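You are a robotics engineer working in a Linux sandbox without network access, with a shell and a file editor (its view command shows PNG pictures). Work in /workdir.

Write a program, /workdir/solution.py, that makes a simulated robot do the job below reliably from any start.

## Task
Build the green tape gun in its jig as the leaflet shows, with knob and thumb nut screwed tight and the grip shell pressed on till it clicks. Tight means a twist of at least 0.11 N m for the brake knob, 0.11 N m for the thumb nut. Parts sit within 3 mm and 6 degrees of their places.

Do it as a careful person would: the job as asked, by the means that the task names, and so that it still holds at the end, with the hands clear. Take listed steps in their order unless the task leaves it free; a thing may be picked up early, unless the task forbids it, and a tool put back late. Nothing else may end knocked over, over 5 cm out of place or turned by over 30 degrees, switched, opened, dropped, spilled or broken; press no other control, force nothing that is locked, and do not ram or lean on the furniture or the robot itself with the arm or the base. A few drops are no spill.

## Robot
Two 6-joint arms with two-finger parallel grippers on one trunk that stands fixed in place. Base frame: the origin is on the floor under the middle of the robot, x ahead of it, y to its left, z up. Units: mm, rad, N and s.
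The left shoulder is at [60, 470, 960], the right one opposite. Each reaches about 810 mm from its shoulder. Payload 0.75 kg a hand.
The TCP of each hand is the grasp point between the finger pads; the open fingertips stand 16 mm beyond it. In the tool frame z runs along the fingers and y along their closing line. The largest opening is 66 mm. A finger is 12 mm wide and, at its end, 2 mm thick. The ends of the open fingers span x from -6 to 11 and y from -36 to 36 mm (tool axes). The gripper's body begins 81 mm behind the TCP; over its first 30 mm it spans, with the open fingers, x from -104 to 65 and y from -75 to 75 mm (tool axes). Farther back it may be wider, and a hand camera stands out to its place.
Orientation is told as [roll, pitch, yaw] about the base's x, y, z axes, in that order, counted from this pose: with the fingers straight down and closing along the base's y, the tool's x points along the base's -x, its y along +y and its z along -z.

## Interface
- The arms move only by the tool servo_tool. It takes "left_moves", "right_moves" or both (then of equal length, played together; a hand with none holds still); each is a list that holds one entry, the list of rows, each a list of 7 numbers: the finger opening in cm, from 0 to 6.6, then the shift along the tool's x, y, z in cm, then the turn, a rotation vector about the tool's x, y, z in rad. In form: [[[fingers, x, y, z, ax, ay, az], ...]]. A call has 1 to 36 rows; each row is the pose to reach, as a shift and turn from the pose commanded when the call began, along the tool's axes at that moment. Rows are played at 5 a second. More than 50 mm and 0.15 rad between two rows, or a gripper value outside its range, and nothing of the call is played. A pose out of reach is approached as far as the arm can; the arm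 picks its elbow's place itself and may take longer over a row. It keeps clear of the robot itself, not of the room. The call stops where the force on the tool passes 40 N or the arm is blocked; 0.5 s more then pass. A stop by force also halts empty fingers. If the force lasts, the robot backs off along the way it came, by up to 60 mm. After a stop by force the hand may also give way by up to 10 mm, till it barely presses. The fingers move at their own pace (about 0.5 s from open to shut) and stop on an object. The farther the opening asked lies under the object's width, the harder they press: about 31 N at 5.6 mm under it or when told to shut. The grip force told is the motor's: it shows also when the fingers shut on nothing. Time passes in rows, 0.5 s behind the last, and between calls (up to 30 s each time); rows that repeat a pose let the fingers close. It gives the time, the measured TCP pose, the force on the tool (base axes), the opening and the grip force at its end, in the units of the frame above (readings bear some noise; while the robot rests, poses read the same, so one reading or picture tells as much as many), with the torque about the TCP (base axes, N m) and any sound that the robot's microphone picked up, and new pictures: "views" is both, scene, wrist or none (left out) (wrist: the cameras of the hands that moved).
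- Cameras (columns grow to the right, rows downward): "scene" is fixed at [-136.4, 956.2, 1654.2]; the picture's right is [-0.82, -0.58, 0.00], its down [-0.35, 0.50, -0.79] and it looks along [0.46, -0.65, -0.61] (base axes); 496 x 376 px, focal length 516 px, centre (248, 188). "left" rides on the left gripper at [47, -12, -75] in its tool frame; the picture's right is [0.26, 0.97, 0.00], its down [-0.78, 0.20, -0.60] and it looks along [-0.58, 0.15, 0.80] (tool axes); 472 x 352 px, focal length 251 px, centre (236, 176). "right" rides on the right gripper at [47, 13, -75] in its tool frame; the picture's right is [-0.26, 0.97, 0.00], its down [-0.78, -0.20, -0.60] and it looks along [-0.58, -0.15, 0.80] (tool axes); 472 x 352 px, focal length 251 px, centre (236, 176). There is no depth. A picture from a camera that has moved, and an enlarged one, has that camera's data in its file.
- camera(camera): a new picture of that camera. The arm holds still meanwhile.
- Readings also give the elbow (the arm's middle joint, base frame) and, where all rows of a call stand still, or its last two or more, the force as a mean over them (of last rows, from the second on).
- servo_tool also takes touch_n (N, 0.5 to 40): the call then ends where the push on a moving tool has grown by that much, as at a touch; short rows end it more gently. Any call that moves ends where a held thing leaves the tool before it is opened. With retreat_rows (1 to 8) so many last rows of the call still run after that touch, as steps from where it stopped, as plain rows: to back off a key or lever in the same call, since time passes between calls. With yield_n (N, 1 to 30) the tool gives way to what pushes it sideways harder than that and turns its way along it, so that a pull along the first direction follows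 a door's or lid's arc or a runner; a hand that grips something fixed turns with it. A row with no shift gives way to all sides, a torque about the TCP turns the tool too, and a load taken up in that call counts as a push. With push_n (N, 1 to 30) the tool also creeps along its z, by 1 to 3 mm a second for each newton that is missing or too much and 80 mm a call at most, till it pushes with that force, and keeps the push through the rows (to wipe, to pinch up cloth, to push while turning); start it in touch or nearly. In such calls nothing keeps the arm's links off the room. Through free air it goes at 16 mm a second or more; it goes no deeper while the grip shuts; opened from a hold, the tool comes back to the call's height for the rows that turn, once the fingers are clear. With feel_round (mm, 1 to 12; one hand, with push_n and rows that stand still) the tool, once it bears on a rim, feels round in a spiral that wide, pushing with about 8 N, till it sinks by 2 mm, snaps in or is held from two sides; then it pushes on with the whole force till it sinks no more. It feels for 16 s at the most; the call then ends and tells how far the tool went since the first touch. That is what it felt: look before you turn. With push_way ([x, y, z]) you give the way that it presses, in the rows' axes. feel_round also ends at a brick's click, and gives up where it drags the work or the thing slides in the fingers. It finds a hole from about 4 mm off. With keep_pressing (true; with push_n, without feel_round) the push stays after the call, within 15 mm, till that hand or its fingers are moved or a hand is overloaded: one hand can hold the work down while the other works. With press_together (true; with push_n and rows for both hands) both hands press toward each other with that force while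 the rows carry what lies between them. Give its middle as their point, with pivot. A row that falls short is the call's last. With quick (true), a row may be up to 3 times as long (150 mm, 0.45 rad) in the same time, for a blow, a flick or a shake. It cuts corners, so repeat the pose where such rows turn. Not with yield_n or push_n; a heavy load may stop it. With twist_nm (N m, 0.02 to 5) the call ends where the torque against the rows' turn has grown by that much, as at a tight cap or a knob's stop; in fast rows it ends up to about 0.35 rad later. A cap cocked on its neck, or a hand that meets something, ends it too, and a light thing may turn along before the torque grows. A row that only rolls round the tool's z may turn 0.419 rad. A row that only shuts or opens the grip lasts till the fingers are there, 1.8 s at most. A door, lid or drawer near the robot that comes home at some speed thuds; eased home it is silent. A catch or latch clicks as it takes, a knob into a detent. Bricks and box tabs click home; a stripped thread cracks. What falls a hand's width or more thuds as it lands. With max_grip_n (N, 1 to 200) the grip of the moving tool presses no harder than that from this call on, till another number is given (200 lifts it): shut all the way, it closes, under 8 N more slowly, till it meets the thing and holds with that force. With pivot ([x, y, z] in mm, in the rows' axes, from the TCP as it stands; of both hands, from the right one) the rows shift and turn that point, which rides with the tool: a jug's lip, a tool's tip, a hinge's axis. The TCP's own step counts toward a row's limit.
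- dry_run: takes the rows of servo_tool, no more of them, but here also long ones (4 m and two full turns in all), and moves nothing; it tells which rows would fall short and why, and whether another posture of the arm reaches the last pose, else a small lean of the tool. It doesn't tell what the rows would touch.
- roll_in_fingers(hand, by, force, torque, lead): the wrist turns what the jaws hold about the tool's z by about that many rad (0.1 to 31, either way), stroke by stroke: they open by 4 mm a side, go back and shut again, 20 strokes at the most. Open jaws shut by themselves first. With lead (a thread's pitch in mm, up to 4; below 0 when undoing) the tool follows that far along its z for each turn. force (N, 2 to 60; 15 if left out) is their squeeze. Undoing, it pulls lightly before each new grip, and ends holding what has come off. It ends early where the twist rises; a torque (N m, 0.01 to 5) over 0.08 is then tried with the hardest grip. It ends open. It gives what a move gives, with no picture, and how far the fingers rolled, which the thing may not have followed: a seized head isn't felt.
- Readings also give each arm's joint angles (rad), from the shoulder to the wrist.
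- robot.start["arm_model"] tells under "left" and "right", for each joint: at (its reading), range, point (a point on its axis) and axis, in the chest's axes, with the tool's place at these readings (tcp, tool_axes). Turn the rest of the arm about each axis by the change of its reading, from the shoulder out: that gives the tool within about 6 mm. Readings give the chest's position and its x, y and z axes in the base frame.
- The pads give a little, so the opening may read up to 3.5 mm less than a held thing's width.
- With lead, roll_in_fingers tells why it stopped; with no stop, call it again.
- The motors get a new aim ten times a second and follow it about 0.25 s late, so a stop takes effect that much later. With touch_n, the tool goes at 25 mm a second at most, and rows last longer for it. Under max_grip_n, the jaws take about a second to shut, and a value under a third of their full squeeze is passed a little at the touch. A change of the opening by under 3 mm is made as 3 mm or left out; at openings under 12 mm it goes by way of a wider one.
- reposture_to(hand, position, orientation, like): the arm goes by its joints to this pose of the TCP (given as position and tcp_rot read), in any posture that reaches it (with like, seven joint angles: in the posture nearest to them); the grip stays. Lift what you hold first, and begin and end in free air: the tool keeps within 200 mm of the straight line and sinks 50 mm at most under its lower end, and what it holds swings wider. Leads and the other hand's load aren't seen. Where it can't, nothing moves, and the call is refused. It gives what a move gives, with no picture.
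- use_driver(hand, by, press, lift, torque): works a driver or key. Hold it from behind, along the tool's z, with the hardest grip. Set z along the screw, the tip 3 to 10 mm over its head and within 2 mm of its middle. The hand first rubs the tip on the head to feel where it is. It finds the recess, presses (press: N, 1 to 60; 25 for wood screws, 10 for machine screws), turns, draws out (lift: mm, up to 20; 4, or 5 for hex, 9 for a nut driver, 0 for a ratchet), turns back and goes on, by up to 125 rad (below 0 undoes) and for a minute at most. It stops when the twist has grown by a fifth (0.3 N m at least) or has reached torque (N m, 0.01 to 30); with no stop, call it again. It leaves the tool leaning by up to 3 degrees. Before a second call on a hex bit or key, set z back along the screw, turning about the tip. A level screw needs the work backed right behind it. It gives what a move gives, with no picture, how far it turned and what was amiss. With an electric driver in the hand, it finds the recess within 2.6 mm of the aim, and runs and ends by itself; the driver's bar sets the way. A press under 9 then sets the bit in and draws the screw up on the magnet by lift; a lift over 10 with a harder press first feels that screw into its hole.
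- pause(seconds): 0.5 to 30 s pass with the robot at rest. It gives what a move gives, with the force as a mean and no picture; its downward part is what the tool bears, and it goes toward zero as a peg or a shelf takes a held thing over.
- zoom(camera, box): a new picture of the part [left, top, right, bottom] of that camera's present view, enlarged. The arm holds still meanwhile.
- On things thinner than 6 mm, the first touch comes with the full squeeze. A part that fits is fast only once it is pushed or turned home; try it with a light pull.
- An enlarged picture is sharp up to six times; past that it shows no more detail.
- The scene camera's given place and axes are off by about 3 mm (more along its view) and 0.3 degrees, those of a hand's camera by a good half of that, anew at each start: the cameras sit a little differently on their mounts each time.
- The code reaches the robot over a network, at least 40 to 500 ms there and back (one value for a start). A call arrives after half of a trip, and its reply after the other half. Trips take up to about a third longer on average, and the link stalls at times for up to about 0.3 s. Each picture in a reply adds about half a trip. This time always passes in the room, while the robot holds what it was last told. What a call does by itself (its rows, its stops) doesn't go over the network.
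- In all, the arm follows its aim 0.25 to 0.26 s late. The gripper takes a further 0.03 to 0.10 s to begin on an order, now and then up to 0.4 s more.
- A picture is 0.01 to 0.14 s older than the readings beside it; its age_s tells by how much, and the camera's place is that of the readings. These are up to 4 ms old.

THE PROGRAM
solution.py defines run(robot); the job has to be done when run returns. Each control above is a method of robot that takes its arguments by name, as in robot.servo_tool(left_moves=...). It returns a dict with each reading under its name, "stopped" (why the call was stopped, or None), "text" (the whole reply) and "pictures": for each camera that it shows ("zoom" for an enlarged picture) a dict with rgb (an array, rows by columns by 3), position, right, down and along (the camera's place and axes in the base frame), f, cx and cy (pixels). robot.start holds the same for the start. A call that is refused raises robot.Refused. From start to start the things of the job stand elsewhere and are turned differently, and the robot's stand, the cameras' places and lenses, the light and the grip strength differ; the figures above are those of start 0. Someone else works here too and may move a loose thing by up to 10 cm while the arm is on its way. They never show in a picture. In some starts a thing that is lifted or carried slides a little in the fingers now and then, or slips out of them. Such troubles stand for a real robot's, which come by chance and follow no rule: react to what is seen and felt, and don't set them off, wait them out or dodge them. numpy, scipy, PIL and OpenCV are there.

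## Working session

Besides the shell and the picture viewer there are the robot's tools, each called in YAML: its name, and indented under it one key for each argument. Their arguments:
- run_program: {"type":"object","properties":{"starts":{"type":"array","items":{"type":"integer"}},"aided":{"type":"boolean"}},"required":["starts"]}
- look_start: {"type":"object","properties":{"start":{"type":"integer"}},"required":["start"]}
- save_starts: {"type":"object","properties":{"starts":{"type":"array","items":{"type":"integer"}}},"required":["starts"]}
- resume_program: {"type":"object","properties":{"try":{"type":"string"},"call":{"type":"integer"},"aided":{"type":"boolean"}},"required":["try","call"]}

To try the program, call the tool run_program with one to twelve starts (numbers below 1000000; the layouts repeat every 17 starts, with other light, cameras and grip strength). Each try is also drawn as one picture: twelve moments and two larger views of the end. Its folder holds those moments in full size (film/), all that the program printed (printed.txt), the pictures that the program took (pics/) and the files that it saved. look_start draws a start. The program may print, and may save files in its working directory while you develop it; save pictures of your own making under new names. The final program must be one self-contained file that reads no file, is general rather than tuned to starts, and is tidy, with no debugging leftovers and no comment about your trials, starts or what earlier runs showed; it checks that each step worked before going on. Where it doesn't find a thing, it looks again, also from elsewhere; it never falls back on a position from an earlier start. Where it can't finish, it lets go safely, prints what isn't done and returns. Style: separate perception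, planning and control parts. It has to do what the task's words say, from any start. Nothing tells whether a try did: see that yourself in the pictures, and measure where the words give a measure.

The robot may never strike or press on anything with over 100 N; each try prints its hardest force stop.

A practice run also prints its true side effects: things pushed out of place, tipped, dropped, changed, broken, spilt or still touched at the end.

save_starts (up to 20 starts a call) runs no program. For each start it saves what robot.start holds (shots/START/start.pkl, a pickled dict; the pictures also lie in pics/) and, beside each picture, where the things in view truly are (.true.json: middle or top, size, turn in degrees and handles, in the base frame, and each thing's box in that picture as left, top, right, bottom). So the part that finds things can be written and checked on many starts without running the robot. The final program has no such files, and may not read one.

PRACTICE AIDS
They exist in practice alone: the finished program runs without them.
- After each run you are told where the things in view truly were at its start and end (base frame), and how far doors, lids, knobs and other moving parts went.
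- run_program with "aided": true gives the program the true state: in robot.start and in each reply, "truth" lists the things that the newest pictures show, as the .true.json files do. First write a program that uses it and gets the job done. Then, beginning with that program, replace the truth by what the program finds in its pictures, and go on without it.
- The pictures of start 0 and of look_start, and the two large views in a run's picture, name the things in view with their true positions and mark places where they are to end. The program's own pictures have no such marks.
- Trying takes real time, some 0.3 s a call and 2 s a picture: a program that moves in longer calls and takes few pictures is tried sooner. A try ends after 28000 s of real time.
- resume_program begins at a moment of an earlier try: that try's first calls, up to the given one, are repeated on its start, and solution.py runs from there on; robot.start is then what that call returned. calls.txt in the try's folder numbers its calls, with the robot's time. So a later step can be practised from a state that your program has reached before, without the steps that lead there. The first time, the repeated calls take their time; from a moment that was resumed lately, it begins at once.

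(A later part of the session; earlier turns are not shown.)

```bash
cd /workdir && cat src/50_planning.py
```

```text
# ======================================================================
# Planning: grasps, clearance, routes from hand to hand, ways and strokes
# ======================================================================

FINGERTIP = np.array([3.6, 0.0, 16.0])
WIDEST = 66.0
Grasp = namedtuple("Grasp", "pose width cost")
Option = namedtuple("Option", "cost side grasp pose opening")
Meeting = namedtuple("Meeting", "cost place taking")
Nudge = namedtuple("Nudge", "start legs result presses")


def pinches(places, width, depths, pitches, turn=np.eye(3), sides=(0,), cost=0.0):
    """Grasps that close along the turned y axis, pitched about it, with the tips so deep past each place."""
    return [Grasp(rigid(turn, place) @ rigid(tool_rotation(side, pitch)) @ rigid(None, UP * depth - FINGERTIP), width,
                  cost + 0.3 * number + 0.12 * (max(depths) - depth))
            for number, place in enumerate(places) for depth in depths for pitch in pitches for side in sides]


def heights(*values):
    return [UP * value for value in values]


ABOVE, AROUND, BOTH = range(-60, 61, 10), range(-165, 181, 15), (0, 180)
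GRASPS = {
    "washer": pinches(heights(2), 34, [4], ABOVE),
    "hub": pinches(heights(55), 22, [7], ABOVE),
    "roll": pinches([(0, 44.5, 40)], 13, [7], ABOVE, sides=BOTH),
    "knob": pinches(heights(8), 29.5, [5, 2], AROUND),
    "guide": pinches(heights(41, 30), 14, [7, 3.5], AROUND),
    "rubber": pinches(heights(40, 30), 30, [7], AROUND),
    "wiper": pinches(heights(40, 30), 13.8, [6], AROUND, sides=BOTH)
    + pinches(heights(25.75), 51.5, [4, 1.5], AROUND, rot_x(90), BOTH, 1.0),
    "cheek": pinches([(x, 0, 3.5) for x in (0, 12, 24, 36)], 28, [5], ABOVE, sides=BOTH),
    "nut": pinches(heights(7.4), 24, [4.5, 2, 0], AROUND),
    "shell": pinches([(x, 0, 10.5) for x in (0, 16, -16, 32, -32, 44, -44)], 33, [4], range(-70, 71, 10), sides=BOTH),
}
# For parts that lie awkwardly.
SPARE_GRASPS = {
    "washer": pinches(heights(2), 34, [2, 1], ABOVE, cost=1.0) + pinches([(0, 0, 2)], 4, [-7], [0], rot_x(90), BOTH, 1.0),
    "hub": pinches([(0, 33.5, 42)], 3, [6], ABOVE, sides=BOTH, cost=1.0),
    "roll": pinches(heights(24), 48, [-34], [0], rot_x(90), BOTH, 1.0),
    "knob": pinches(heights(8), 16, [-2], [0], rot_x(90), BOTH, 1.0),
    "guide": pinches(heights(46, 35), 14, [4, 1.5], AROUND, cost=1.0)
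    + pinches(heights(25.75), 51.5, [3], [0], rot_x(90), BOTH, 1.0),
    "rubber": pinches(heights(45, 35), 30, [3], AROUND, cost=1.0)
    + pinches(heights(25.75), 51.5, [3], [0], rot_x(90), BOTH, 1.0),
    "wiper": pinches([(0, 4.5, z) for z in (25.75, 40, 11.5)], 13.8, [1.5], ABOVE, rot_z(90) @ rot_y(90), BOTH, 1.5),
    "cheek": pinches([(x, 0, 3.5) for x in (0, 24, 42)], 28, [2.5], ABOVE, sides=BOTH, cost=1.0)
    + pinches([(x, -8, 3.5) for x in (0, 24, -24)], 7, [6], ABOVE, rot_x(90), BOTH, 1.0),
    "nut": pinches(heights(6), 12, [-1], [0], rot_x(90), BOTH, 1.0),
    "shell": pinches([(x, 0, 8) for x in (0, 28, -28)], 33, [4, 1], AROUND, sides=BOTH, cost=1.0)
    + pinches([(x, 0, 7.1) for x in (0, 28, -28)], 14.2, [0], AROUND, rot_x(90), BOTH, 1.0),
}
# Height of each part's underside where it meets its post, and how far above its seat it is let go.
ENTRY = dict(washer=78, hub=78, roll=78, knob=78, guide=61.5, rubber=74.4, wiper=61.5, cheek=74.4, nut=74.4, shell=33)
RELEASE = dict(washer=7, roll=18, knob=4, nut=6)
# The shell's pegs are short enough to take it at a slant (degrees), which saves reach.
SLANTS = dict(shell=(0, 7, -7))
THREADED = ("knob", "nut")
HOVER, RUN_UP, ROOM_FOR_TWO_HANDS = 5.0, 11.0, 20.0


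def poses_of(grasps):
    return np.array([grasp.pose for grasp in grasps])


def cost_of(option):
    return option.cost


def right_way_up(part, pose):
    """Of the poses in which the part looks the same, the most upright one."""
    return max((pose @ twin for twin in part.twins), key=lambda turn: round(turn[2, 2], 3))


def nearest_equivalent(part, pose, present):
    """Of the poses equivalent to the first, the one turned least from the present one."""
    turns = [pose @ twin for twin in part.twins]
    if part.round:
        turns = [rigid(rotation_between(present[:3, 2], turn[:3, 2]) @ present[:3, :3], turn[:3, 3]) for turn in turns]
    return min(turns, key=lambda turn: gap(turn, present)[1])


def centred(part, pose):
    return pose @ rigid(None, part.mesh.centre)


def mouth_of(part, pose):
    """The middle of the face that points down."""
    return apply(pose, UP * (0 if pose[2, 2] > 0 else part.height))


def tip_of(part):
    """Where the part meets its post."""
    return np.r_[part.seat[:2, 3], ENTRY[part.name]]


def top_of(part):
    """A place on the seated part's top that is clear of its post."""
    return apply(part.seat, [0, 44.5 if part.name == "roll" else 0, part.height])


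def sight_marks(part, pose):
    """Places on a part that a camera should be able to see."""
    return apply(pose, [part.mesh.centre, UP * 0, UP * part.height])


def is_on_post(part, seat, pose):
    seat = nearest_equivalent(part, seat, pose)
    mouth = mouth_of(part, pose)
    offset = mouth - mouth_of(part, seat)
    return np.linalg.norm(offset[:2]) < 3.5 and offset[2] > -4 and mouth[2] < ENTRY[part.name] - 1.9 and gap(seat, pose)[1] < 10


def screwed(pose, axis, degrees, step):
    """The hand's poses as it turns clockwise about the axis, bearing down a little and following the thread."""
    angles = eased(degrees / step) * degrees
    poses = axis @ spin(2, -np.radians(angles)) @ inverse(axis) @ pose
    return shifted(poses, -np.outer(angles / 360 + np.minimum(angles / 20, 1.0), UP))


def stands_in(part, grasp):
    """Whether the hand is above the part when that is upright."""
    return min((twin @ grasp.pose)[2, 2] for twin in part.twins) < -0.45


def hover_height(part):
    """How far above its seat a part is lined up."""
    return ENTRY[part.name] + HOVER - part.seat[2, 3]


def approach(poses):
    """The direction from which a hand comes down on a grasp."""
    return unit(UP - poses[..., :3, 2])


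@functools.lru_cache(maxsize=None)
def hand_mesh(opening):
    return Mesh(hand_solids(opening))


@functools.lru_cache(maxsize=None)
def hand_cloud(opening):
    """Points on a hand, with the room that each needs: little at the tips, more behind."""
    mesh = hand_mesh(opening)
    points = np.r_[mesh.corners, mesh.points, mesh.surface(2.5)[0]]
    margins = np.clip(1.4 + 0.06 * (FINGERTIP[2] - points[:, 2]), 1.4, 9.0)
    size = 2 ** np.round(np.log2(2 * margins))[:, None]
    kept = np.unique(np.c_[points // size, size], axis=0, return_index=True)[1]
    return points[kept], margins[kept]


def overhang(grasp):
    """How far the fingertips reach under the upright part."""
    return -apply(grasp.pose, FINGERTIP + grid([-5, 5], [-grasp.width / 2, grasp.width / 2], [0]))[:, 2].min()


def roomy(cloud):
    """The points with the wider margins that a move through the room needs."""
    return cloud[0], np.maximum(cloud[1], 6.0)


def headroom(points):
    """How far the points are from the floor that the table and the board make."""
    beside = (np.abs(points[..., :2]) - np.array(BOARD[:2]) / 2).max(-1)
    return np.minimum(np.maximum(beside, points[..., 2]), points[..., 2] - TABLE_TOP)


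def any_pinches(part, pose, turns):
    """Pinches of a lying part by a hand turned in these ways: poses, widths and how unsafe they are."""
    centre = apply(pose, part.mesh.centre)
    cloud = np.float32((apply(pose, part.mesh.points[thinned(np.arange(len(part.mesh.points)), 900)]) - centre) @ turns)
    x, y, z = np.moveaxis(cloud, -1, 0)
    places = np.arange(-part.mesh.radius - 10, part.mesh.radius + 10, 5)
    first, second = np.array([[cloud[np.arange(len(turns)), (side * y - 0.2 * z - 1000 * (np.abs(x - place) > 5)).argmax(1)]
                               for place in places] for side in (1, -1)])
    places = np.broadcast_to(places[:, None], first.shape[:2])
    widths, middles = np.where(np.abs(first[..., 0] - places) > 5, 0, (first - second)[..., 1]), (first + second)[..., 1] / 2
    wedge = (widths - np.min([np.roll(widths, step, 0) for step in (-2, -1, 0, 1, 2)], 0)) / 2
    slant = np.degrees(np.arctan2(np.linalg.norm((first - second)[..., ::2], axis=-1), widths))
    skew = np.degrees(np.arctan(np.gradient(middles, 5, axis=0)))
    risks = wedge + (slant / 15) ** 2 + (skew / 20) ** 2 + np.abs(places) / 25
    kept = (widths > 6) & (widths < 50) & (wedge < 2) & (slant < 40)
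    tips = np.stack([places, middles, np.maximum(first, second)[..., 2]], -1)[kept]
    hands = np.tile(rigid(None, centre), (len(tips), 1, 1))
    hands[:, :3, :3] = turns[np.nonzero(kept)[1]]
    depths = np.array([3, 5, 8])
    hands = [shifted(hands, np.einsum("nij,nj->ni", hands[:, :3, :3], tips + UP * depth - FINGERTIP)) for depth in depths]
    return np.concatenate(hands), np.tile(widths[kept], 3), (risks[kept] + 6 / depths[:, None]).ravel()


def askew(part, closings):
    """By how many degrees the closing lines, in the part's axes, miss its nearest pair of faces."""
    shares = np.abs(closings)
    if part.round:
        shares[..., 0] = np.hypot(shares[..., 0], shares[..., 1])
    return np.degrees(np.arccos(np.minimum(shares.max(-1), 1)))


def pushed(part, pose, contact, push):
    """Where a lying part slides to when a fingertip meets it at the contact and moves on by the push."""
    centre = apply(pose, part.mesh.centre)
    spread = np.linalg.norm((apply(pose, part.mesh.cloud) - centre)[:, :2], axis=1).mean() ** 2
    for step in np.tile(push / 5, (5, 1)):
        lever = (contact - centre) * [1, 1, 0]
        slide = (spread * step + lever * (lever @ step)) / (spread + lever @ lever)
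        turn = rotation(np.cross(lever, slide) / spread)
        pose = rigid(turn, centre + slide - turn @ centre) @ pose
        centre, contact = centre + slide, contact + step
    return pose


def shoves(part, pose):
    """Pushes against the sides of a lying part, though never uphill."""
    centre, cloud = apply(pose, part.mesh.centre), apply(pose, part.mesh.cloud)
    along = unit(pose[:3, (np.ptp(part.mesh.corners, axis=0) * np.hypot(*pose[:2, :3])).argmax()] * [1, 1, 0])
    face = np.abs(pose[2, :3]).argmax()
    downhill = pose[:3, face] * pose[2, face] * (not part.round)
    for way in (rot_z(turn) @ along for turn in range(0, 360, 90)):
        ahead, aside = (cloud - centre) @ way, (cloud - centre) @ np.cross(UP, way)
        offsets = np.array([0, -0.75, 0.75][:1 + 2 * (aside.max() > 20)]) * aside.max()
        for offset, length in grid(offsets, (25, 50)) if way @ downhill > -0.15 else ():
            contact = centre + way * ahead[np.abs(aside - offset) < 6].min() + offset * np.cross(UP, way)
            yield Nudge(contact - RUN_UP * way, [way * (RUN_UP + length)], pushed(part, pose, contact, way * length), False)


def drags(part, pose):
    """Pulls on the top of a low, level part: along the board if need be, and then towards the robot."""
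    if part.height < 20 and abs(pose[2, 2]) > 0.99:
        for along, back in grid(range(-200, 201, 50), (35, 70)):
            legs = [np.array([0, along, 0])] * bool(along) + [np.array([-back, 0, 0])]
            yield Nudge(mouth_of(part, pose) + UP * (part.height + 6), legs, shifted(pose, sum(legs)), True)


class Obstacles:
    """Things to keep clear of, besides the floor."""

    def __init__(self, clouds):
        self.tree = cKDTree(np.concatenate(clouds))

    def clearance(self, poses, cloud, floor=True):
        """For each pose, the least share of its margin that a point keeps clear (3 at most)."""
        points, margins = cloud
        places = poses[:, None, :3, 3] + points @ poses[:, :3, :3].transpose(0, 2, 1)
        shares = np.full(len(poses), 3.0)
        if floor:
            shares = np.minimum(shares, (headroom(places) / margins).min(1))
        free = shares > 0.5
        for near, bound in ((margins < 4, 12.0), (margins >= 4, 27.0)):
            if near.any() and free.any():
                distances = self.tree.query(places[free][:, near], distance_upper_bound=bound)[0]
                shares[free] = np.minimum(shares[free], (distances / margins[near]).min(1))
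                free = shares > 0.5
        return shares


def crowding(shares):
    """The cost of having only so much clearance."""
    return np.where(shares > 0.6, 2.0 / np.maximum(shares, 0.6) ** 2 + 60 * np.maximum(0.85 - shares, 0), np.inf)


class Planner:
    """Chooses which hand takes a part, how, and by what way it gets to its seat."""

    TURNS = Rotation.random(1500, 0).as_matrix()
    DOWNWARD = np.array([rigid(tool_rotation(heading, lean, heading - twist))
                         for heading, lean, twist in grid(range(0, 360, 15), range(5, 61, 5), range(0, 360, 15))])

    def __init__(self, calibration):
        self.calibration = calibration
        self.dice, self.whim = np.random.default_rng(0), 0.0
        self.may_flip = False

    def equivalents(self, part, pose, step=15):
        """The poses in which the part would look and work the same; one that was found upright is kept so."""
        turns = spin(2, np.radians(np.arange(0, 360, step) if part.round else [0]))
        twins = np.array([twin for twin in part.twins if self.may_flip or twin[2, 2] > 0])
        return (pose @ twins[:, None] @ turns).reshape(-1, 4, 4)

    def strain(self, side, poses):
        """The cost of an arm's posture at each pose, infinite where out of reach; the whim varies plans after setbacks."""
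        joints = self.calibration.joints(side, poses)
        room = self.calibration.linkages[side].room(joints)
        cost = 0.1 / (np.maximum(room, 0) + 0.06) + 0.15 * joints[..., 3] ** 2 + 0.03 * joints[..., 5] ** 2
        cost += 0.06 / (joints[..., 4] ** 2 + 0.015) + 0.2 / ((joints[..., 2] - Linkage.CRANK) ** 2 + 0.03)
        return np.where(room > 0.02, cost + self.whim * self.dice.random(cost.shape), np.inf)

    def best_options(self, side, grasps, poses, costs, obstacles, spares, beside=None):
        """For each grasp (row of poses), the cheapest pose that is clear along its way out and as the fingers shut."""
        options = []
        for grasp, row, cost, way in zip(grasps, poses, costs, approach(poses)):
            some = np.argsort(cost)[:min(10, np.isfinite(cost).sum())]
            best = Option(np.inf, side, grasp, None, None)
            shut = beside.clearance(row[some], hand_cloud(int(grasp.width))) if beside and len(some) else 3.0
            for number, spare in enumerate(spares if len(some) else ()):
                opening = int(min(grasp.width + spare, WIDEST))
                shares = np.minimum(obstacles.clearance(row[some], hand_cloud(opening)), shut)
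                for i in np.argsort(cost[some] + crowding(shares))[:2]:
                    extra = grasp.cost + cost[some[i]] + 0.8 * number
                    if extra + crowding(shares[i]) < best.cost:
                        out = np.array([shifted(row[some[i]], way[some[i]] * mm) for mm in (8, 18, 32)])
< truncated lines 304-347 >
... apply(self.calibration.base, [linkage.shoulder for linkage in self.calibration.linkages.values()])
        distances = min(np.linalg.norm(cloud - shoulders[:, None], axis=-1), key=np.mean)
        return cost + distances.mean() / 10 - np.ptp(distances) / 10

    def nudge(self, part, pose, around, beside):
        """The shove or drag with the shut fingertips that leaves a part easiest to take, or None."""
        cloud, plans = part.mesh.cloud[::5], []
        upper = cloud[apply(pose, cloud)[:, 2] > apply(pose, part.mesh.centre)[2]]
        room = min(headroom(apply(pose, upper)).min() - 2, 5)
        for nudge in itertools.chain(shoves(part, pose), drags(part, pose)):
            stops = [pose, shifted(pose, 0.88 * nudge.legs[0]) if nudge.presses else nudge.result, nudge.result]
            way = [blend(*ends, share) for ends in zip(stops, stops[1:]) for share in (0.25, 0.5, 0.75, 1)]
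            if any(beside.tree.query(apply(place, cloud), distance_upper_bound=3)[0].min() < 2
                   or headroom(apply(place, upper)).min() < room for place in way):
                continue
            start = min((self.touch(nudge.start + UP * rise, around, np.cumsum(nudge.legs, 0))
                         for rise in ([0] if nudge.presses else [-2, 1, 4])), key=cost_of)
            if np.isfinite(start.cost):
                length = np.linalg.norm(nudge.legs, axis=1).sum()
                plans.append((start.cost / 2 + length / 50 + self.promise(part, nudge.result, beside), nudge._replace(start=start)))
        return min(plans, key=lambda plan: plan[0], default=(0, None))[1]

    def seatings(self, side, part, grasps, obstacles):
        """The best way to put the part on its seat with each of the grasps."""
        release = RELEASE.get(part.name, 0)
        seats = (self.equivalents(part, part.seat, 10)[:, None] @ spin(0, np.radians(SLANTS.get(part.name, [0])))).reshape(-1, 4, 4)
        poses = shifted(seats, UP * release) @ poses_of(grasps)[:, None]
        costs = 1.5 * self.effort(side, poses, hover_height(part) + 6 - release) + 30 * np.abs(seats[:, 2, 1])
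        return self.best_options(side, grasps, poses, costs, obstacles, (9,), obstacles)

    @staticmethod
    def free_places(part, turns, obstacles):
        """Poses in which the part, turned in one of these ways, rests on the board with room around it."""
        points = part.mesh.cloud[::10]
        spots = grid(np.arange(-105, 50, 25), np.arange(-260, 261, 30), [0.5])
        places = np.array([rigid(turn, spot - UP * (part.mesh.corners @ turn[2]).min()) for turn in turns for spot in spots])
        places = places[[np.abs(apply(place, points)[:, 0]).max() < BOARD[0] / 2 - 5 for place in places]]
        return places[obstacles.clearance(places, (points, np.full(len(points), 9.0)), False) > 2.2]

    def lay_down(self, side, part, grasp, obstacles):
        """The easiest way to get a held part onto the board: upright, or else whichever way up."""
        anyhow = [tool_rotation(0, lean) @ grasp.pose[:3, :3].T for lean in (-30, 0, 30)]
        turns = [rot_z(heading) @ turn for heading in range(0, 360, 45) for turn in [np.eye(3)] + anyhow]
        places = self.free_places(part, turns, obstacles)
        poses = places @ grasp.pose
        tips = [poses @ np.r_[FINGERTIP + [0, y, 0], 1] for y in (-grasp.width / 2 - 6, grasp.width / 2 + 6)]
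        poses = shifted(poses, np.outer(np.maximum(6 - np.min(tips, 0)[:, 2], 0), UP))[None]
        wrong = np.array([gap(nearest_equivalent(part, part.seat, place), place)[1] for place in places])
        costs = self.effort(side, poses, 40) + 3 * (places[:, 2, 2] < 0.999) + wrong / 30
        return self.best_options(side, [grasp], poses, costs, obstacles, (12,))[0]

    def set_downs(self, side, part, grasps, obstacles, seatings):
        """For each grasp, the best way to stand the part where a hand can take it straight to its seat."""
        places = self.free_places(part, [rot_z(yaw) for yaw in range(0, 360, 360 if part.round else 30)], obstacles)
        rests = np.array([self.equivalents(part, place, 20) for place in places])
        seatings = sorted(seatings, key=lambda option: option.cost + 50 * (overhang(option.grasp) > -0.9))[:12]
        onward = [option.cost + self.effort(option.side, rests @ option.grasp.pose, 40).min(1) for option in seatings]
        own = self.effort(side, rests[:, None] @ poses_of(grasps[::1 + len(grasps) // 12])[:, None], 40).min((1, 2))
        numbers = np.argsort(np.min(onward, 0) + own)[:16]
        costs = [min(option.cost + self.picks(option.side, part, [option.grasp], places[number], obstacles, None)[0].cost
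                     for option in seatings) for number in numbers]
        drops = np.clip([overhang(grasp) + 2.5 for grasp in grasps], 0, 5)
        poses = shifted(rests[numbers].reshape(-1, 4, 4) @ poses_of(grasps)[:, None], np.outer(drops, UP)[:, None])
        costs = self.effort(side, poses, 40) + np.repeat(costs, rests.shape[1])
        return self.best_options(side, grasps, poses, costs, obstacles, (12,))

    def handovers(self, part, giver, grasp, takings):
        """Meetings of the hands in which the other one gets one of the takings' grasps, best first."""
        taker = opposite(giver)
        holder = Obstacles([apply(grasp.pose, hand_mesh(int(grasp.width + 4)).cloud)])
        itself = Obstacles([part.mesh.cloud])
        pairs = []
        for option in sorted((o for o in takings if np.isfinite(o.cost)), key=cost_of)[:24]:
            opening = int(min(option.grasp.width + 14, WIDEST))
            poses = self.equivalents(part, np.eye(4), 30) @ option.grasp.pose
            shares = np.min([holder.clearance(poses @ rigid(None, -UP * back), hand_cloud(width), False)
                             for back, width in ((12, opening), (0, opening), (0, int(option.grasp.width)))], 0)
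            if itself.clearance(poses[:1], hand_cloud(opening), False)[0] > 0.8:
                pairs += [(option.cost + 2 * crowding(share) + 0.6 * (1 + pose[:3, 2] @ grasp.pose[:3, 2]) ** 2, option, pose, opening)
                          for share, pose in zip(shares, poses) if share > 1.0]
        meetings = []
        for cost, option, pose, opening in sorted(pairs, key=lambda pair: pair[0])[:8]:
            strain, place = self.meeting_place(giver, taker, inverse(grasp.pose) @ pose)
            if np.isfinite(strain):
                meetings.append(Meeting(cost + strain, place, option._replace(pose=pose, opening=opening)))
        return sorted(meetings, key=cost_of)

    def meeting_place(self, giver, taker, relative):
        """The giver's pose over the board's near half at which both arms are most at ease."""
        middle = apply(self.calibration.base, [470, 0, 0])
        poses = np.tile(np.eye(4), (3, len(self.TURNS), 1, 1))
        poses[..., :3, :3] = self.TURNS
        poses[..., :3, 3] = np.array([[middle[0], middle[1] + y, 190] for y in (-70, 0, 70)])[:, None]
        poses = poses.reshape(-1, 4, 4)
        costs = 0.0
        for side, own in ((giver, poses), (taker, poses @ relative)):
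            outward = own[:, 1, 2] * (1 if side == "left" else -1)
            costs = costs + 0.5 * (self.strain(side, own) + self.strain(side, own @ rigid(None, -UP * 50)))
            costs = costs + np.where((own[:, 2, 2] > 0.1) | (outward > -0.2), np.inf, 0.5 * own[:, 2, 2])
        return costs.min(), poses[costs.argmin()]

    def route(self, part, pose, around, beside, shunned):
        """The pick from which the part gets to its seat most easily; None if no hand can take it."""
        usual, every = GRASPS[part.name], GRASPS[part.name] + SPARE_GRASPS[part.name]
        routes = [(np.inf, None)]
        for grasps, enough in ((usual, 18), (every, 48)):
            seatings = {side: self.seatings(side, part, grasps, beside) for side in SIDES}
            picks = [(pick.cost + shunned(pick), pick, seating) for side in SIDES for pick, seating
                     in zip(self.picks(side, part, grasps, pose, around, beside), seatings[side]) if np.isfinite(pick.cost)]
            routes += [(cost + min(seating.cost, 18 + 22 * (not stands_in(part, pick.grasp))), pick)
                       for cost, pick, seating in picks]
            picks.sort(key=lambda entry: entry[0])
            for cost, pick, _ in picks[:6] + picks[6:66:5]:
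                takings = seatings[opposite(pick.side)]
                if cost + min(takings, key=cost_of).cost + 4 < min(route[0] for route in routes):
                    routes += [(cost + meeting.cost + 3, pick) for meeting in self.handovers(part, pick.side, pick.grasp, takings)]
            if min(route[0] for route in routes) < enough:
                break
        else:
            routes += [(pick.cost + shunned(pick) + 40, pick) for pick in self.makeshifts(part, pose, around, beside)]
        return min(routes, key=lambda route: route[0])[1]

    def next_move(self, side, part, grasp, obstacles):
        """What to do with a held part: ("seat", "hand over" or "set down", how); None if nothing helps."""
        if askew(part, grasp.pose[:3, 1]) > 18:
            return None
        seating = self.seatings(side, part, [grasp], obstacles)[0]
        if np.isfinite(seating.cost):
            return "seat", seating
        other, every = opposite(side), GRASPS[part.name] + SPARE_GRASPS[part.name]
        seatings = {hand: self.seatings(hand, part, every, obstacles) for hand in SIDES}
        meetings = self.handovers(part, side, grasp, seatings[other])
        if meetings and meetings[0].cost < 15 and part.mesh.radius > ROOM_FOR_TWO_HANDS:
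            return "hand over", meetings[0]
        onward = seatings[side] + seatings[other]
        setting = self.set_downs(side, part, [grasp], obstacles, onward)[0]
        if np.isfinite(setting.cost):
            return "set down", setting
        meetings = meetings or self.handovers(part, side, grasp, self.set_downs(other, part, every, obstacles, onward))
        return ("hand over", meetings[0]) if meetings else None

    def viewpoint(self, side, targets, eyes, obstacles):
        """A pose whose camera sees the targets freely, from low down and across the views from the eyes; or None."""
        focus = targets.mean(0)
        heading, slope, roll, distance = grid(np.arange(0, 360, 15), (18, 30, 42, 54), np.arange(0, 360, 30), (215, 265)).T
        cameras = spin(2, np.radians(heading)) @ spin(1, np.radians(90 + slope)) @ spin(2, np.radians(roll))
        sights = cameras[:, :3, 2].copy()
        cameras[:, :3, 3] = focus - distance[:, None] * sights
        poses = cameras @ rigid(rot_x(-14)) @ inverse(self.calibration.mounts[side].pose)
        costs = self.strain(side, poses) + 4 * ((sights @ unit(focus - eyes).T) ** 2).sum(1) + (slope / 45) ** 2 + distance / 200
        some = np.argsort(costs)[:min(120, np.isfinite(costs).sum())]
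        if not len(some):
            return None
        towards = unit(cameras[some, None, :3, 3] - targets)
        lines = targets[:, None] + towards[:, :, None] * np.arange(14, 170, 4)[:, None]
        hidden = (obstacles.tree.query(lines, distance_upper_bound=5)[0].min(-1) < 4).mean(1)
        costs = costs[some] + 8 * hidden
        some = some[np.argsort(costs)[:40]]
        clear = obstacles.clearance(poses[some], roomy(hand_cloud(int(WIDEST)))) > 2.9
        return poses[some[clear.argmax()]] if clear.any() else None

    def way(self, side, first, last, cloud, obstacles):
        """Joints to pass through: the ends raised from the shoulder as little as keeps the hand clear."""
        ways = []
        for rise in (0.0, 0.06, 0.12, 0.2, 0.3, 0.42):
            ends = np.array([first, last])
            tops = self.calibration.tool(side, ends)[:, 2, 3]
            ends[:, 1] -= np.maximum(rise - (tops - tops.min()) / 650, 0)
            stops = [first, *ends, last]
            between = np.concatenate([np.linspace(a, b, 2 + int(np.abs(b - a).max() / 0.05)) for a, b in zip(stops, stops[1:])])
            poses = self.calibration.tool(side, between)
            shares = obstacles.clearance(poses, cloud)
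            apart = np.minimum(*(np.linalg.norm(poses[:, :3, 3] - poses[end, :3, 3], axis=1) for end in (0, -1)))
            needed = np.minimum(0.8 * min(shares[0], shares[-1], 1.5) + apart / 40, 2.5)
            ways.append(((shares - needed).min(), stops))
            if ways[-1][0] >= 0:
                break
        return max(ways, key=lambda way: way[0])[1]

    def strokes(self, side, part, obstacles, bend):
        """Clockwise turns about a threaded part with the elbow bent so much: the hand's poses, 5 degrees apart."""
        cloud = hand_cloud(int(GRASPS[part.name][0].width + 12))
        for grasp in pinches(heights(8), 0, [4], range(-60, 61, 5)):
            poses = part.seat @ spin(2, np.radians(np.arange(270, -271, -5))) @ grasp.pose
            joints = self.calibration.joints(side, poses)
            good = np.isfinite(self.strain(side, poses) + self.strain(side, shifted(poses, UP * 20)))
            good &= (joints[:, 2] > Linkage.CRANK + bend) & (np.abs(joints[:, 4]) > 0.22) & (np.abs(joints[:, 3]) < 1.5)
            good[1:] &= np.abs(np.diff(joints, axis=0)).max(1) < 0.3
            poses = poses[longest_run(good)]
            poses = poses[longest_run(obstacles.clearance(poses, cloud) > 1.1)] if len(poses) else poses
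            spare = max(len(poses) - 29, 0)
            if len(poses):
                yield poses[spare // 2:len(poses) - (spare + 1) // 2]

    def stroke(self, part, obstacles):
        """The hand and the poses that turn a threaded part best, with a well bent elbow if that can be."""
        for bend, least in ((0.6, 14), (0.45, 11), (0.25, 4)):
            strokes = [(side, poses) for side in SIDES for poses in self.strokes(side, part, obstacles, bend) if len(poses) >= least]
            if strokes:
                return max(strokes, key=lambda stroke: len(stroke[1]) * (0.6 - 0.4 * stroke[1][0, 2, 2]))
        return None, None

    def touch(self, place, obstacles, onward):
        """The best way to bring the shut fingertips to a place, and from there to the offsets."""
        options = []
        for side in SIDES:
            grasps = pinches([place], 0, [0], range(-55, 56, 5))
            poses = rigid(None, place) @ spin(2, np.radians(np.arange(0, 360, 10))) @ rigid(None, -place) @ poses_of(grasps)[:, None]
            costs = np.mean([self.strain(side, shifted(poses, offset)) for offset in onward], 0)
            costs += self.effort(side, poses, 20) - 4 * poses[..., 2, 2]
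            options += self.best_options(side, grasps, poses, costs, obstacles, (0,))
        return min(options, key=cost_of)


def longest_run(flags):
    """The slice of the longest stretch of true flags."""
    changes = np.flatnonzero(np.diff(np.r_[0, flags, 0])).reshape(-1, 2)
    return slice(*max(changes, key=lambda run: run[1] - run[0], default=(0, 0)))
```

View /workdir/runs/035_start103/film.png

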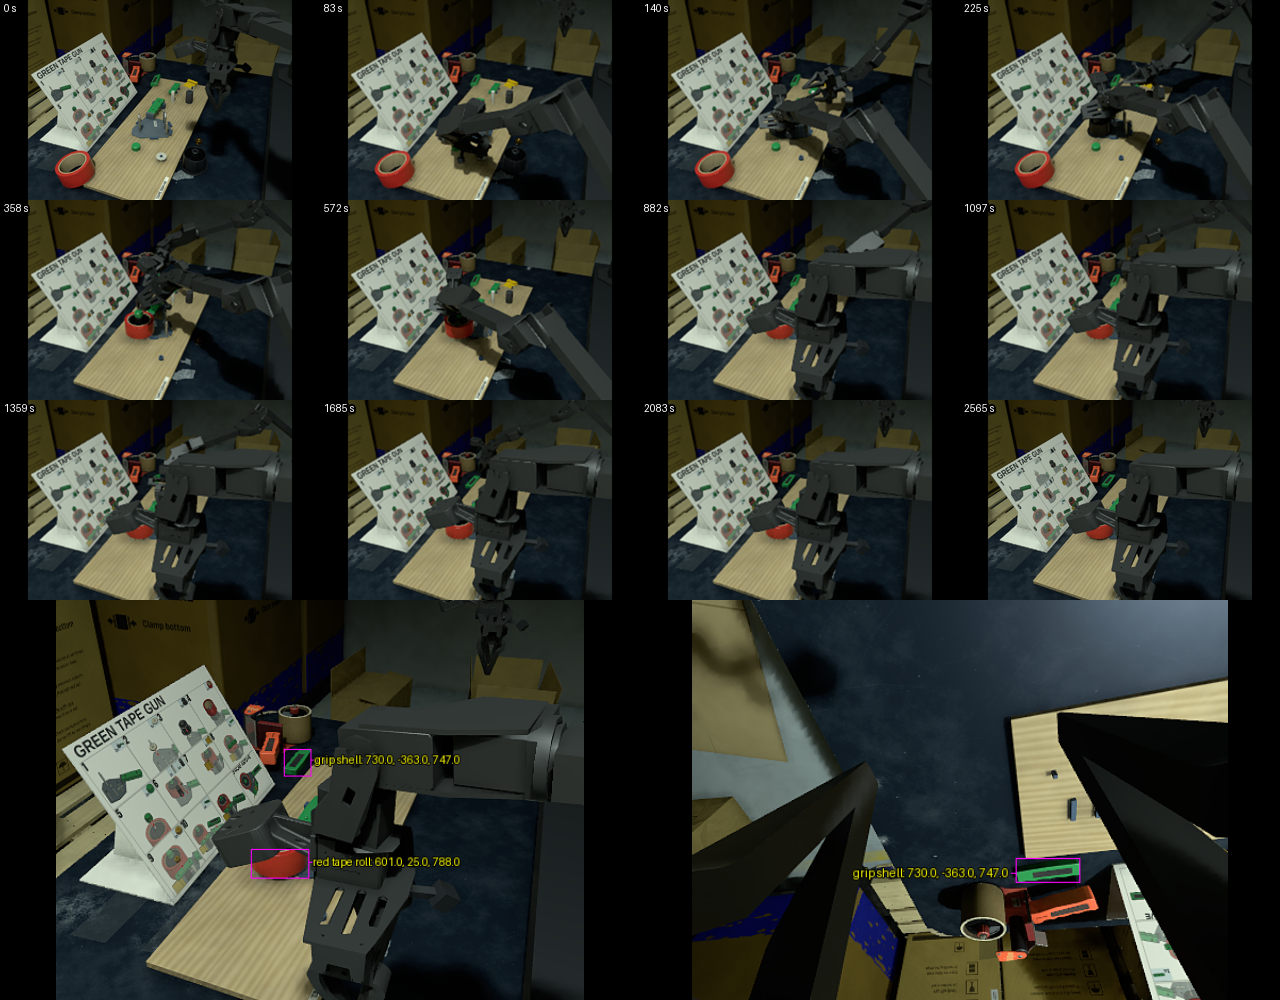

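```bash
cd /workdir && sed -n 300,350p src/50_planning.py; tail -5 runs/035_start103/calls.txt | cut -c1-300; wc -l runs/035_start103/calls.txt; ls runs/035_start103 runs/035_start103/pics | head -30; cat dev/drive.py
```

```text
                    extra = grasp.cost + cost[some[i]] + 0.8 * number
                    if extra + crowding(shares[i]) < best.cost:
                        out = np.array([shifted(row[some[i]], way[some[i]] * mm) for mm in (8, 18, 32)])
                        total = extra + crowding(min(shares[i], obstacles.clearance(out, hand_cloud(opening)).min()))
                        best = min(best, Option(total, side, grasp, row[some[i]], opening), key=cost_of)
            options.append(best)
        return options

    def effort(self, side, poses, rise):
        """The cost of coming down to each pose from so much higher up."""
        lean = np.degrees(np.arccos(np.clip(-poses[..., 2, 2], -1, 1)))
        costs = self.strain(side, poses) + 0.5 * self.strain(side, shifted(poses, UP * rise)) + (lean / 65) ** 2
        return np.where((lean > 72) | (np.abs(poses[..., 2, 1]) > 0.62), np.inf, costs)

    def picks(self, side, part, grasps, pose, around, beside):
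        """The best way to take the lying part with each of the grasps; the obstacles with the part and without it."""
        poses = self.equivalents(part, pose) @ poses_of(grasps)[:, None]
        return self.best_options(side, grasps, poses, self.effort(side, poses, 40), around, (18, 10, 26), beside)

    def makeshifts(self, part, pose, around, beside):
        """Picks with any pinch that will hold the part."""
        centre, options = apply(pose, part.mesh.centre), []
        for side in SIDES:
            inward = unit((apply(self.calibration.base, self.calibration.linkages[side].shoulder) - centre) * [1, 1, 0])
            turns = self.DOWNWARD[askew(part, self.DOWNWARD[:, :3, 1] @ pose[:3, :3]) < 22]
            turns = turns[np.isfinite(self.effort(side, shifted(turns, centre + inward * part.mesh.radius / 2), 40))]
            if len(turns) < 3:
                continue
            poses, widths, risks = any_pinches(part, pose, turns[thinned(np.arange(len(turns)), 2500), :3, :3])
            corners = FINGERTIP + grid([-5, 5], [0], [0]) + np.multiply.outer(widths / 2 + 5, [[[0, 1, 0]], [[0, -1, 0]]])
            corners = poses[:, None, :3, 3] + corners.reshape(-1, 4, 3) @ poses[:, :3, :3].transpose(0, 2, 1)
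            risks += (askew(part, poses[:, :3, 1] @ pose[:3, :3]) / 8) ** 2
            costs = np.where(headroom(corners).min(1) > 1.2, risks + self.effort(side, poses, 40), np.inf)
            some = np.argsort(costs)[:min(160, np.isfinite(costs).sum())]
            grasps = [Grasp(inverse(pose) @ poses[i], widths[i], 0) for i in some]
            options += self.best_options(side, grasps, poses[some, None], costs[some, None], around, (16, 10), beside)
        return [option for option in options if np.isfinite(option.cost)]

    def promise(self, part, pose, beside):
        """How hard a part would be to take if it lay at the pose: least so when near, and pointing at a shoulder."""
        cloud = apply(pose, part.mesh.cloud)
        around = Obstacles([beside.tree.data, cloud])
        picks = [pick for side in SIDES for pick in self.picks(side, part, GRASPS[part.name], pose, around, beside)]
        cost = min(map(cost_of, picks))
        if cost > 12:
            cost = min([cost, 50] + [10 + pick.cost for pick in self.makeshifts(part, pose, around, beside)])
        shoulders = apply(self.calibration.base, [linkage.shoulder for linkage in self.calibration.linkages.values()])
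        distances = min(np.linalg.norm(cloud - shoulders[:, None], axis=-1), key=np.mean)
        return cost + distances.mean() / 10 - np.ptp(distances) / 10

    def nudge(self, part, pose, around, beside):
1102 2558.9 s servo_tool
1103 2559.0 s camera
1104 2561.3 s servo_tool
1105 2561.4 s camera
1106 2564.7 s servo_tool
1106 runs/035_start103/calls.txt
runs/035_start103:
calls.txt
film
film.png
pics
printed.txt
solution.py

runs/035_start103/pics:
000_left.json
000_left.png
000_right.json
000_right.png
000_scene.json
000_scene.png
005_left.json
005_left.png
007_left.json
007_left.png
010_left.json
010_left.png
012_left.json
012_left.png
015_left.json
015_left.png
017_left.json
017_left.png
021_right.json
021_right.png
024_right.json
import sys,os,time,pickle,builtins
sys.path.insert(0,'/workdir/dev')
from data import *
from harness import Logged
import sol
np.set_printoptions(precision=1,suppress=True,linewidth=220)
OUT=open('trace.txt','a')
def log(*a): print(*a,file=OUT,flush=True)
def both(*a): print(*a,flush=True); log('!!',*a)
sol.print=both
class Dev(Job):
    count=0
    def truth(s,part):
        t=s.robot.truth.get(NAMES[part.name]); b=s.robot.truth.get('tape gun board')
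        return None if t is None or b is None else (np.round(rot_z(-90-b['yaw'])@(np.array(t['centre'])-[*b['centre'][:2],754])).astype(int).tolist(),t['tilt'],int(t['yaw']))
    def trace(s,what,part,*a):
        head=f"[{len(s.robot.log)} {s.robot.last['clock']:.0f}s] {what} {part.name if part else ''}"
        if a and isinstance(a[0],list) and isinstance(a[0][0],Shot):
            shots,pose,support=a[:3]; Dev.count+=1; b=Placed(pose,None,part.mesh,part.name)
            for i,sh in enumerate(shots): overlay(sh,[b]+s.scene.fixed,s.scene.others(part.name)+sh.blockers,g=.7).save(f'v{Dev.count:03d}{"abcd"[i]}_{what}_{part.name}.jpg',quality=88)
            arm=[x for x in s.arms.values() if x.part is part]
            pickle.dump(dict(name=part.name,what=what,pose=pose,truth=s.truth(part),hand=arm[0].pose if arm else None,shots=[dict(rgb=np.round(np.exp(sh.log)-18).astype('uint8'),f=sh.f,cx=sh.middle[0]+.5,cy=sh.middle[1]+.5,free=np.packbits(sh.free),wood=sh.wood,camera=sh.camera.pose,enlarged=sh.enlarged,blockers=[(b.pose,int(round(s.arms['left'].width)),int(round(s.arms['right'].width))) for b in sh.blockers]) for sh in shots],camera=shots[0].camera.pose,expected=shots[0].camera.expected,others={b.name:b.pose for b in s.scene.others(part.name)}),open(f'v{Dev.count:03d}.pkl','wb'))
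            log(head,f'v{Dev.count} sup {support:.2f} sc {a[3]:.1f}',apply(pose,part.mesh.centre),f'tilt {angle_between(pose[:3,2],UP):.0f}',s.truth(part) or '',f'n{len(shots)}',
                  *( ['in',apply(arm[0].held,part.mesh.centre),'w',arm[0].width] if arm else []),*a[4:])
        else:
            log(head,*[(x*[1,1,1,57.3,57.3,57.3] if isinstance(x,np.ndarray) and x.shape==(6,) else round(float(x),1) if isinstance(x,float) else x[:70] if isinstance(x,str) else x) for x in a if x is not None])
    def checkpoint(s,name):
        r=s.robot; objs=[s,s.eyes,*s.arms.values()]
        for o in objs: o.robot=None
        for a in s.arms.values(): a.reply={k:v for k,v in a.reply.items() if k!='pictures'}
        pickle.dump((s,r.truth,len(r.log),Dev.count),open(f'cp_{name}.pkl','wb'))
        for o in objs: o.robot=r
        log('== checkpoint',name,'call',len(r.log),f'cpu {time.process_time():.0f}',*[(t['centre'][:2],t['yaw']) for t in [r.truth.get('tape gun board')] if t])
    def fit(s,part):
        s.checkpoint(part.name)
        if s.only and part.name not in s.only: return True
        return super().fit(part)
    def step(s,part):
        s.steps=getattr(s,'steps',0)+1
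        if s.steps>s.limit: raise KeyboardInterrupt
        return super().step(part)
def eye_trace(s,side,placed,camera):
    d=gap(camera.pose,camera.expected)
    if not placed or d[0]>4.5 or d[1]>1.3: log(f'[{len(s.robot.log)} {s.robot.last["clock"]:.0f}s]','unregistered' if not placed else 'far',side,np.array(d),camera.pose[:3,3])
Eyes.trace=eye_trace
def resume(robot,path):
    s,truth,n,Dev.count=pickle.load(open(path,'rb')); r=Logged(robot); r.truth={**truth,**r.truth}; r.log=[None]*n
    if 'clock' not in r.last: r.last=s.arms['left'].reply
    for o in [s,s.eyes,*s.arms.values()]: o.robot=r
    for a in s.arms.values():
        a.clicked=False
        if a.part: a.part=PARTS[a.part.name]
    if not hasattr(s.scene,'solids'):
        s.scene.solids=frame_solids()
        for n in list(PARTS)[:list(PARTS).index(os.path.basename(path)[3:-4])]: s.scene.note_fitted(PARTS[n])
    return s
def go(robot,run=None,first='washer',only=None,limit=12):
    """the job, from a checkpoint if given"""
    job=resume(robot,f'/workdir/runs/{run}/cp_{first}.pkl') if run else Dev(Logged(robot))
    job.only,job.limit=only,limit; left=list(PARTS)[list(PARTS).index(first):]
    try:
        if not run: job.get_bearings()
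        while left:
            job.steps=0
            if not job.fit(PARTS[left[0]]): break
            left.pop(0)
        job.stand_back()
    except KeyboardInterrupt: pass
    both('LEFT',left,f'calls {len(job.robot.log)} cpu {time.process_time():.0f}')
    return job
```

```bash
cd /workdir && cat runs/035_start103/printed.txt | head -20; sed -n 820,1000p runs/035_start103/calls.txt | awk '{printf "%s:%s:%s ", $1,$2,substr($4,1,3)}'; echo; ls runs/035_start103/pics | grep png | tail -150 | tr '\n' ' '
```

```text
guide: no hand can take it as it seems to lie
shell: no hand can take it as it seems to lie
shell: no hand can take it as it seems to lie
shell: no hand can take it as it seems to lie
shell: no hand can take it as it seems to lie
shell: no hand can take it as it seems to lie
shell: no hand can take it as it seems to lie
shell: no hand can take it as it seems to lie
shell: no hand can take it as it seems to lie
shell: no hand can take it as it seems to lie
shell: no hand can take it as it seems to lie
shell: no hand can take it as it seems to lie
shell: no hand can take it as it seems to lie
shell: no hand can take it as it seems to lie
Not done: shell
820:1849.7:ser 821:1867.4:ser 822:1867.5:cam 823:1870.1:ser 824:1870.2:cam 825:1874.3:ser 826:1874.4:cam 827:1878.1:ser 828:1878.2:cam 829:1882.5:ser 830:1882.6:cam 831:1885.1:ser 832:1885.2:cam 833:1889.4:ser 834:1894.4:ser 835:1894.5:cam 836:1897.4:ser 837:1897.5:cam 838:1901.6:ser 839:1901.7:cam 840:1905.4:ser 841:1905.4:cam 842:1909.7:ser 843:1909.8:cam 844:1912.3:ser 845:1912.4:cam 846:1916.5:ser 847:1934.4:ser 848:1934.5:cam 849:1937.0:ser 850:1937.1:cam 851:1940.9:ser 852:1941.0:cam 853:1944.5:ser 854:1944.6:cam 855:1948.9:ser 856:1949.0:cam 857:1951.2:ser 858:1951.3:cam 859:1954.6:ser 860:1958.4:ser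 861:1958.7:cam 862:1961.1:ser 863:1961.2:cam 864:1964.9:ser 865:1965.0:cam 866:1968.5:ser 867:1968.6:cam 868:1972.9:ser 869:1973.0:cam 870:1975.3:ser 871:1975.4:cam 872:1978.7:ser 873:1997.5:ser 874:1997.6:cam 875:1999.9:ser 876:1999.9:cam 877:2003.7:ser 878:2003.7:cam 879:2007.4:ser 880:2007.5:cam 881:2011.8:ser 882:2011.9:cam 883:2014.2:ser 884:2014.3:cam 885:2017.4:ser 886:2020.2:ser 887:2020.3:cam 888:2022.6:ser 889:2022.7:cam 890:2026.5:ser 891:2026.5:cam 892:2030.3:ser 893:2030.3:cam 894:2034.6:ser 895:2034.7:cam 896:2037.0:ser 897:2037.1:cam 898:2040.2:ser 899:2060.9:ser 900:2061.0:cam 901:2063.7:ser 902:2063.7:cam 903:2067.9:ser 904:2067.9:cam 905:2071.7:ser 906:2071.7:cam 907:2076.1:ser 908:2076.1:cam 909:2078.6:ser 910:2078.7:cam 911:2082.8:ser 912:2087.9:ser 913:2088.0:cam 914:2090.7:ser 915:2090.8:cam 916:2094.9:ser 917:2094.9:cam 918:2098.7:ser 919:2098.7:cam 920:2103.0:ser 921:2103.1:cam 922:2105.7:ser 923:2105.8:cam 924:2109.9:ser 925:2126.9:ser 926:2127.0:cam 927:2129.5:ser 928:2129.6:cam 929:2133.4:ser 930:2133.5:cam 931:2137.0:ser 932:2137.1:cam 933:2141.4:ser 934:2141.5:cam 935:2143.8:ser 936:2143.9:cam 937:2147.2:ser 938:2151.2:ser 939:2151.3:cam 940:2153.8:ser 941:2153.9:cam 942:2157.6:ser 943:2157.7:cam 944:2161.2:ser 945:2161.3:cam 946:2165.6:ser 947:2165.7:cam 948:2168.0:ser 949:2168.1:cam 950:2171.4:ser 951:2191.2:ser 952:2191.3:cam 953:2193.6:ser 954:2193.7:cam 955:2197.5:ser 956:2197.6:cam 957:2201.2:ser 958:2201.3:cam 959:2205.7:ser 960:2205.7:cam 961:2208.0:ser 962:2208.1:cam 963:2211.2:ser 964:2214.1:ser 965:2214.2:cam 966:2216.4:ser 967:2216.5:cam 968:2220.2:ser 969:2220.3:cam 970:2224.0:ser 971:2224.1:cam 972:2228.4:ser 973:2228.5:cam 974:2230.8:ser 975:2230.9:cam 976:2234.0:ser 977:2252.1:ser 978:2252.2:cam 979:2254.9:ser 980:2255.0:cam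 981:2259.1:ser 982:2259.1:cam 983:2262.8:ser 984:2262.9:cam 985:2267.2:ser 986:2267.3:cam 987:2269.8:ser 988:2269.8:cam 989:2273.9:ser 990:2279.0:ser 991:2279.1:cam 992:2281.8:ser 993:2281.9:cam 994:2286.0:ser 995:2286.1:cam 996:2289.8:ser 997:2289.9:cam 998:2294.3:ser 999:2294.6:cam 1000:2297.1:ser 
545_right.png 546_zoom.png 550_left.png 551_right.png 552_zoom.png 563_left.png 564_zoom.png 565_right.png 566_zoom.png 569_right.png 570_zoom.png 578_right.png 584_right.png 585_zoom.png 588_right.png 589_zoom.png 595_right.png 599_left.png 600_zoom.png 611_left.png 612_zoom.png 617_left.png 618_right.png 619_zoom.png 621_left.png 622_right.png 623_zoom.png 628_left.png 629_zoom.png 630_right.png 631_zoom.png 640_left.png 641_zoom.png 642_right.png 643_zoom.png 647_left.png 648_zoom.png 650_left.png 651_zoom.png 658_left.png 659_zoom.png 664_right.png 665_zoom.png 680_right.png 681_zoom.png 682_left.png 683_zoom.png 689_right.png 690_zoom.png 691_left.png 692_zoom.png 696_right.png 697_zoom.png 698_left.png 699_zoom.png 705_right.png 706_zoom.png 707_left.png 708_zoom.png 711_right.png 712_zoom.png 775_right.png 776_zoom.png 777_left.png 778_zoom.png 782_right.png 783_zoom.png 791_right.png 792_zoom.png 794_right.png 795_zoom.png 805_right.png 806_zoom.png 808_right.png 809_zoom.png 823_right.png 824_zoom.png 826_right.png 827_zoom.png 840_right.png 841_zoom.png 843_right.png 844_zoom.png 853_right.png 854_zoom.png 857_left.png 859_left.png 861_left.png 863_left.png 865_left.png 867_left.png 870_right.png 872_right.png 874_right.png 876_right.png 878_right.png 880_right.png 883_left.png 885_left.png 887_left.png 890_left.png 892_left.png 894_left.png 897_right.png 899_right.png 901_right.png 903_right.png 905_right.png 907_right.png 910_left.png 912_left.png 914_left.png 916_left.png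 918_left.png 920_left.png 923_right.png 925_right.png 927_right.png 929_right.png 931_right.png 933_right.png 937_left.png 939_left.png 941_left.png 943_left.png 945_left.png 947_left.png 950_right.png 952_right.png 954_right.png 956_right.png 958_right.png 960_right.png 963_left.png 965_left.png 967_left.png 969_left.png 971_left.png 973_left.png 977_right.png 979_right.png 981_right.png 983_right.png 985_right.png 987_right.png 990_left.png 992_left.png 994_left.png 996_left.png 998_left.png 
```

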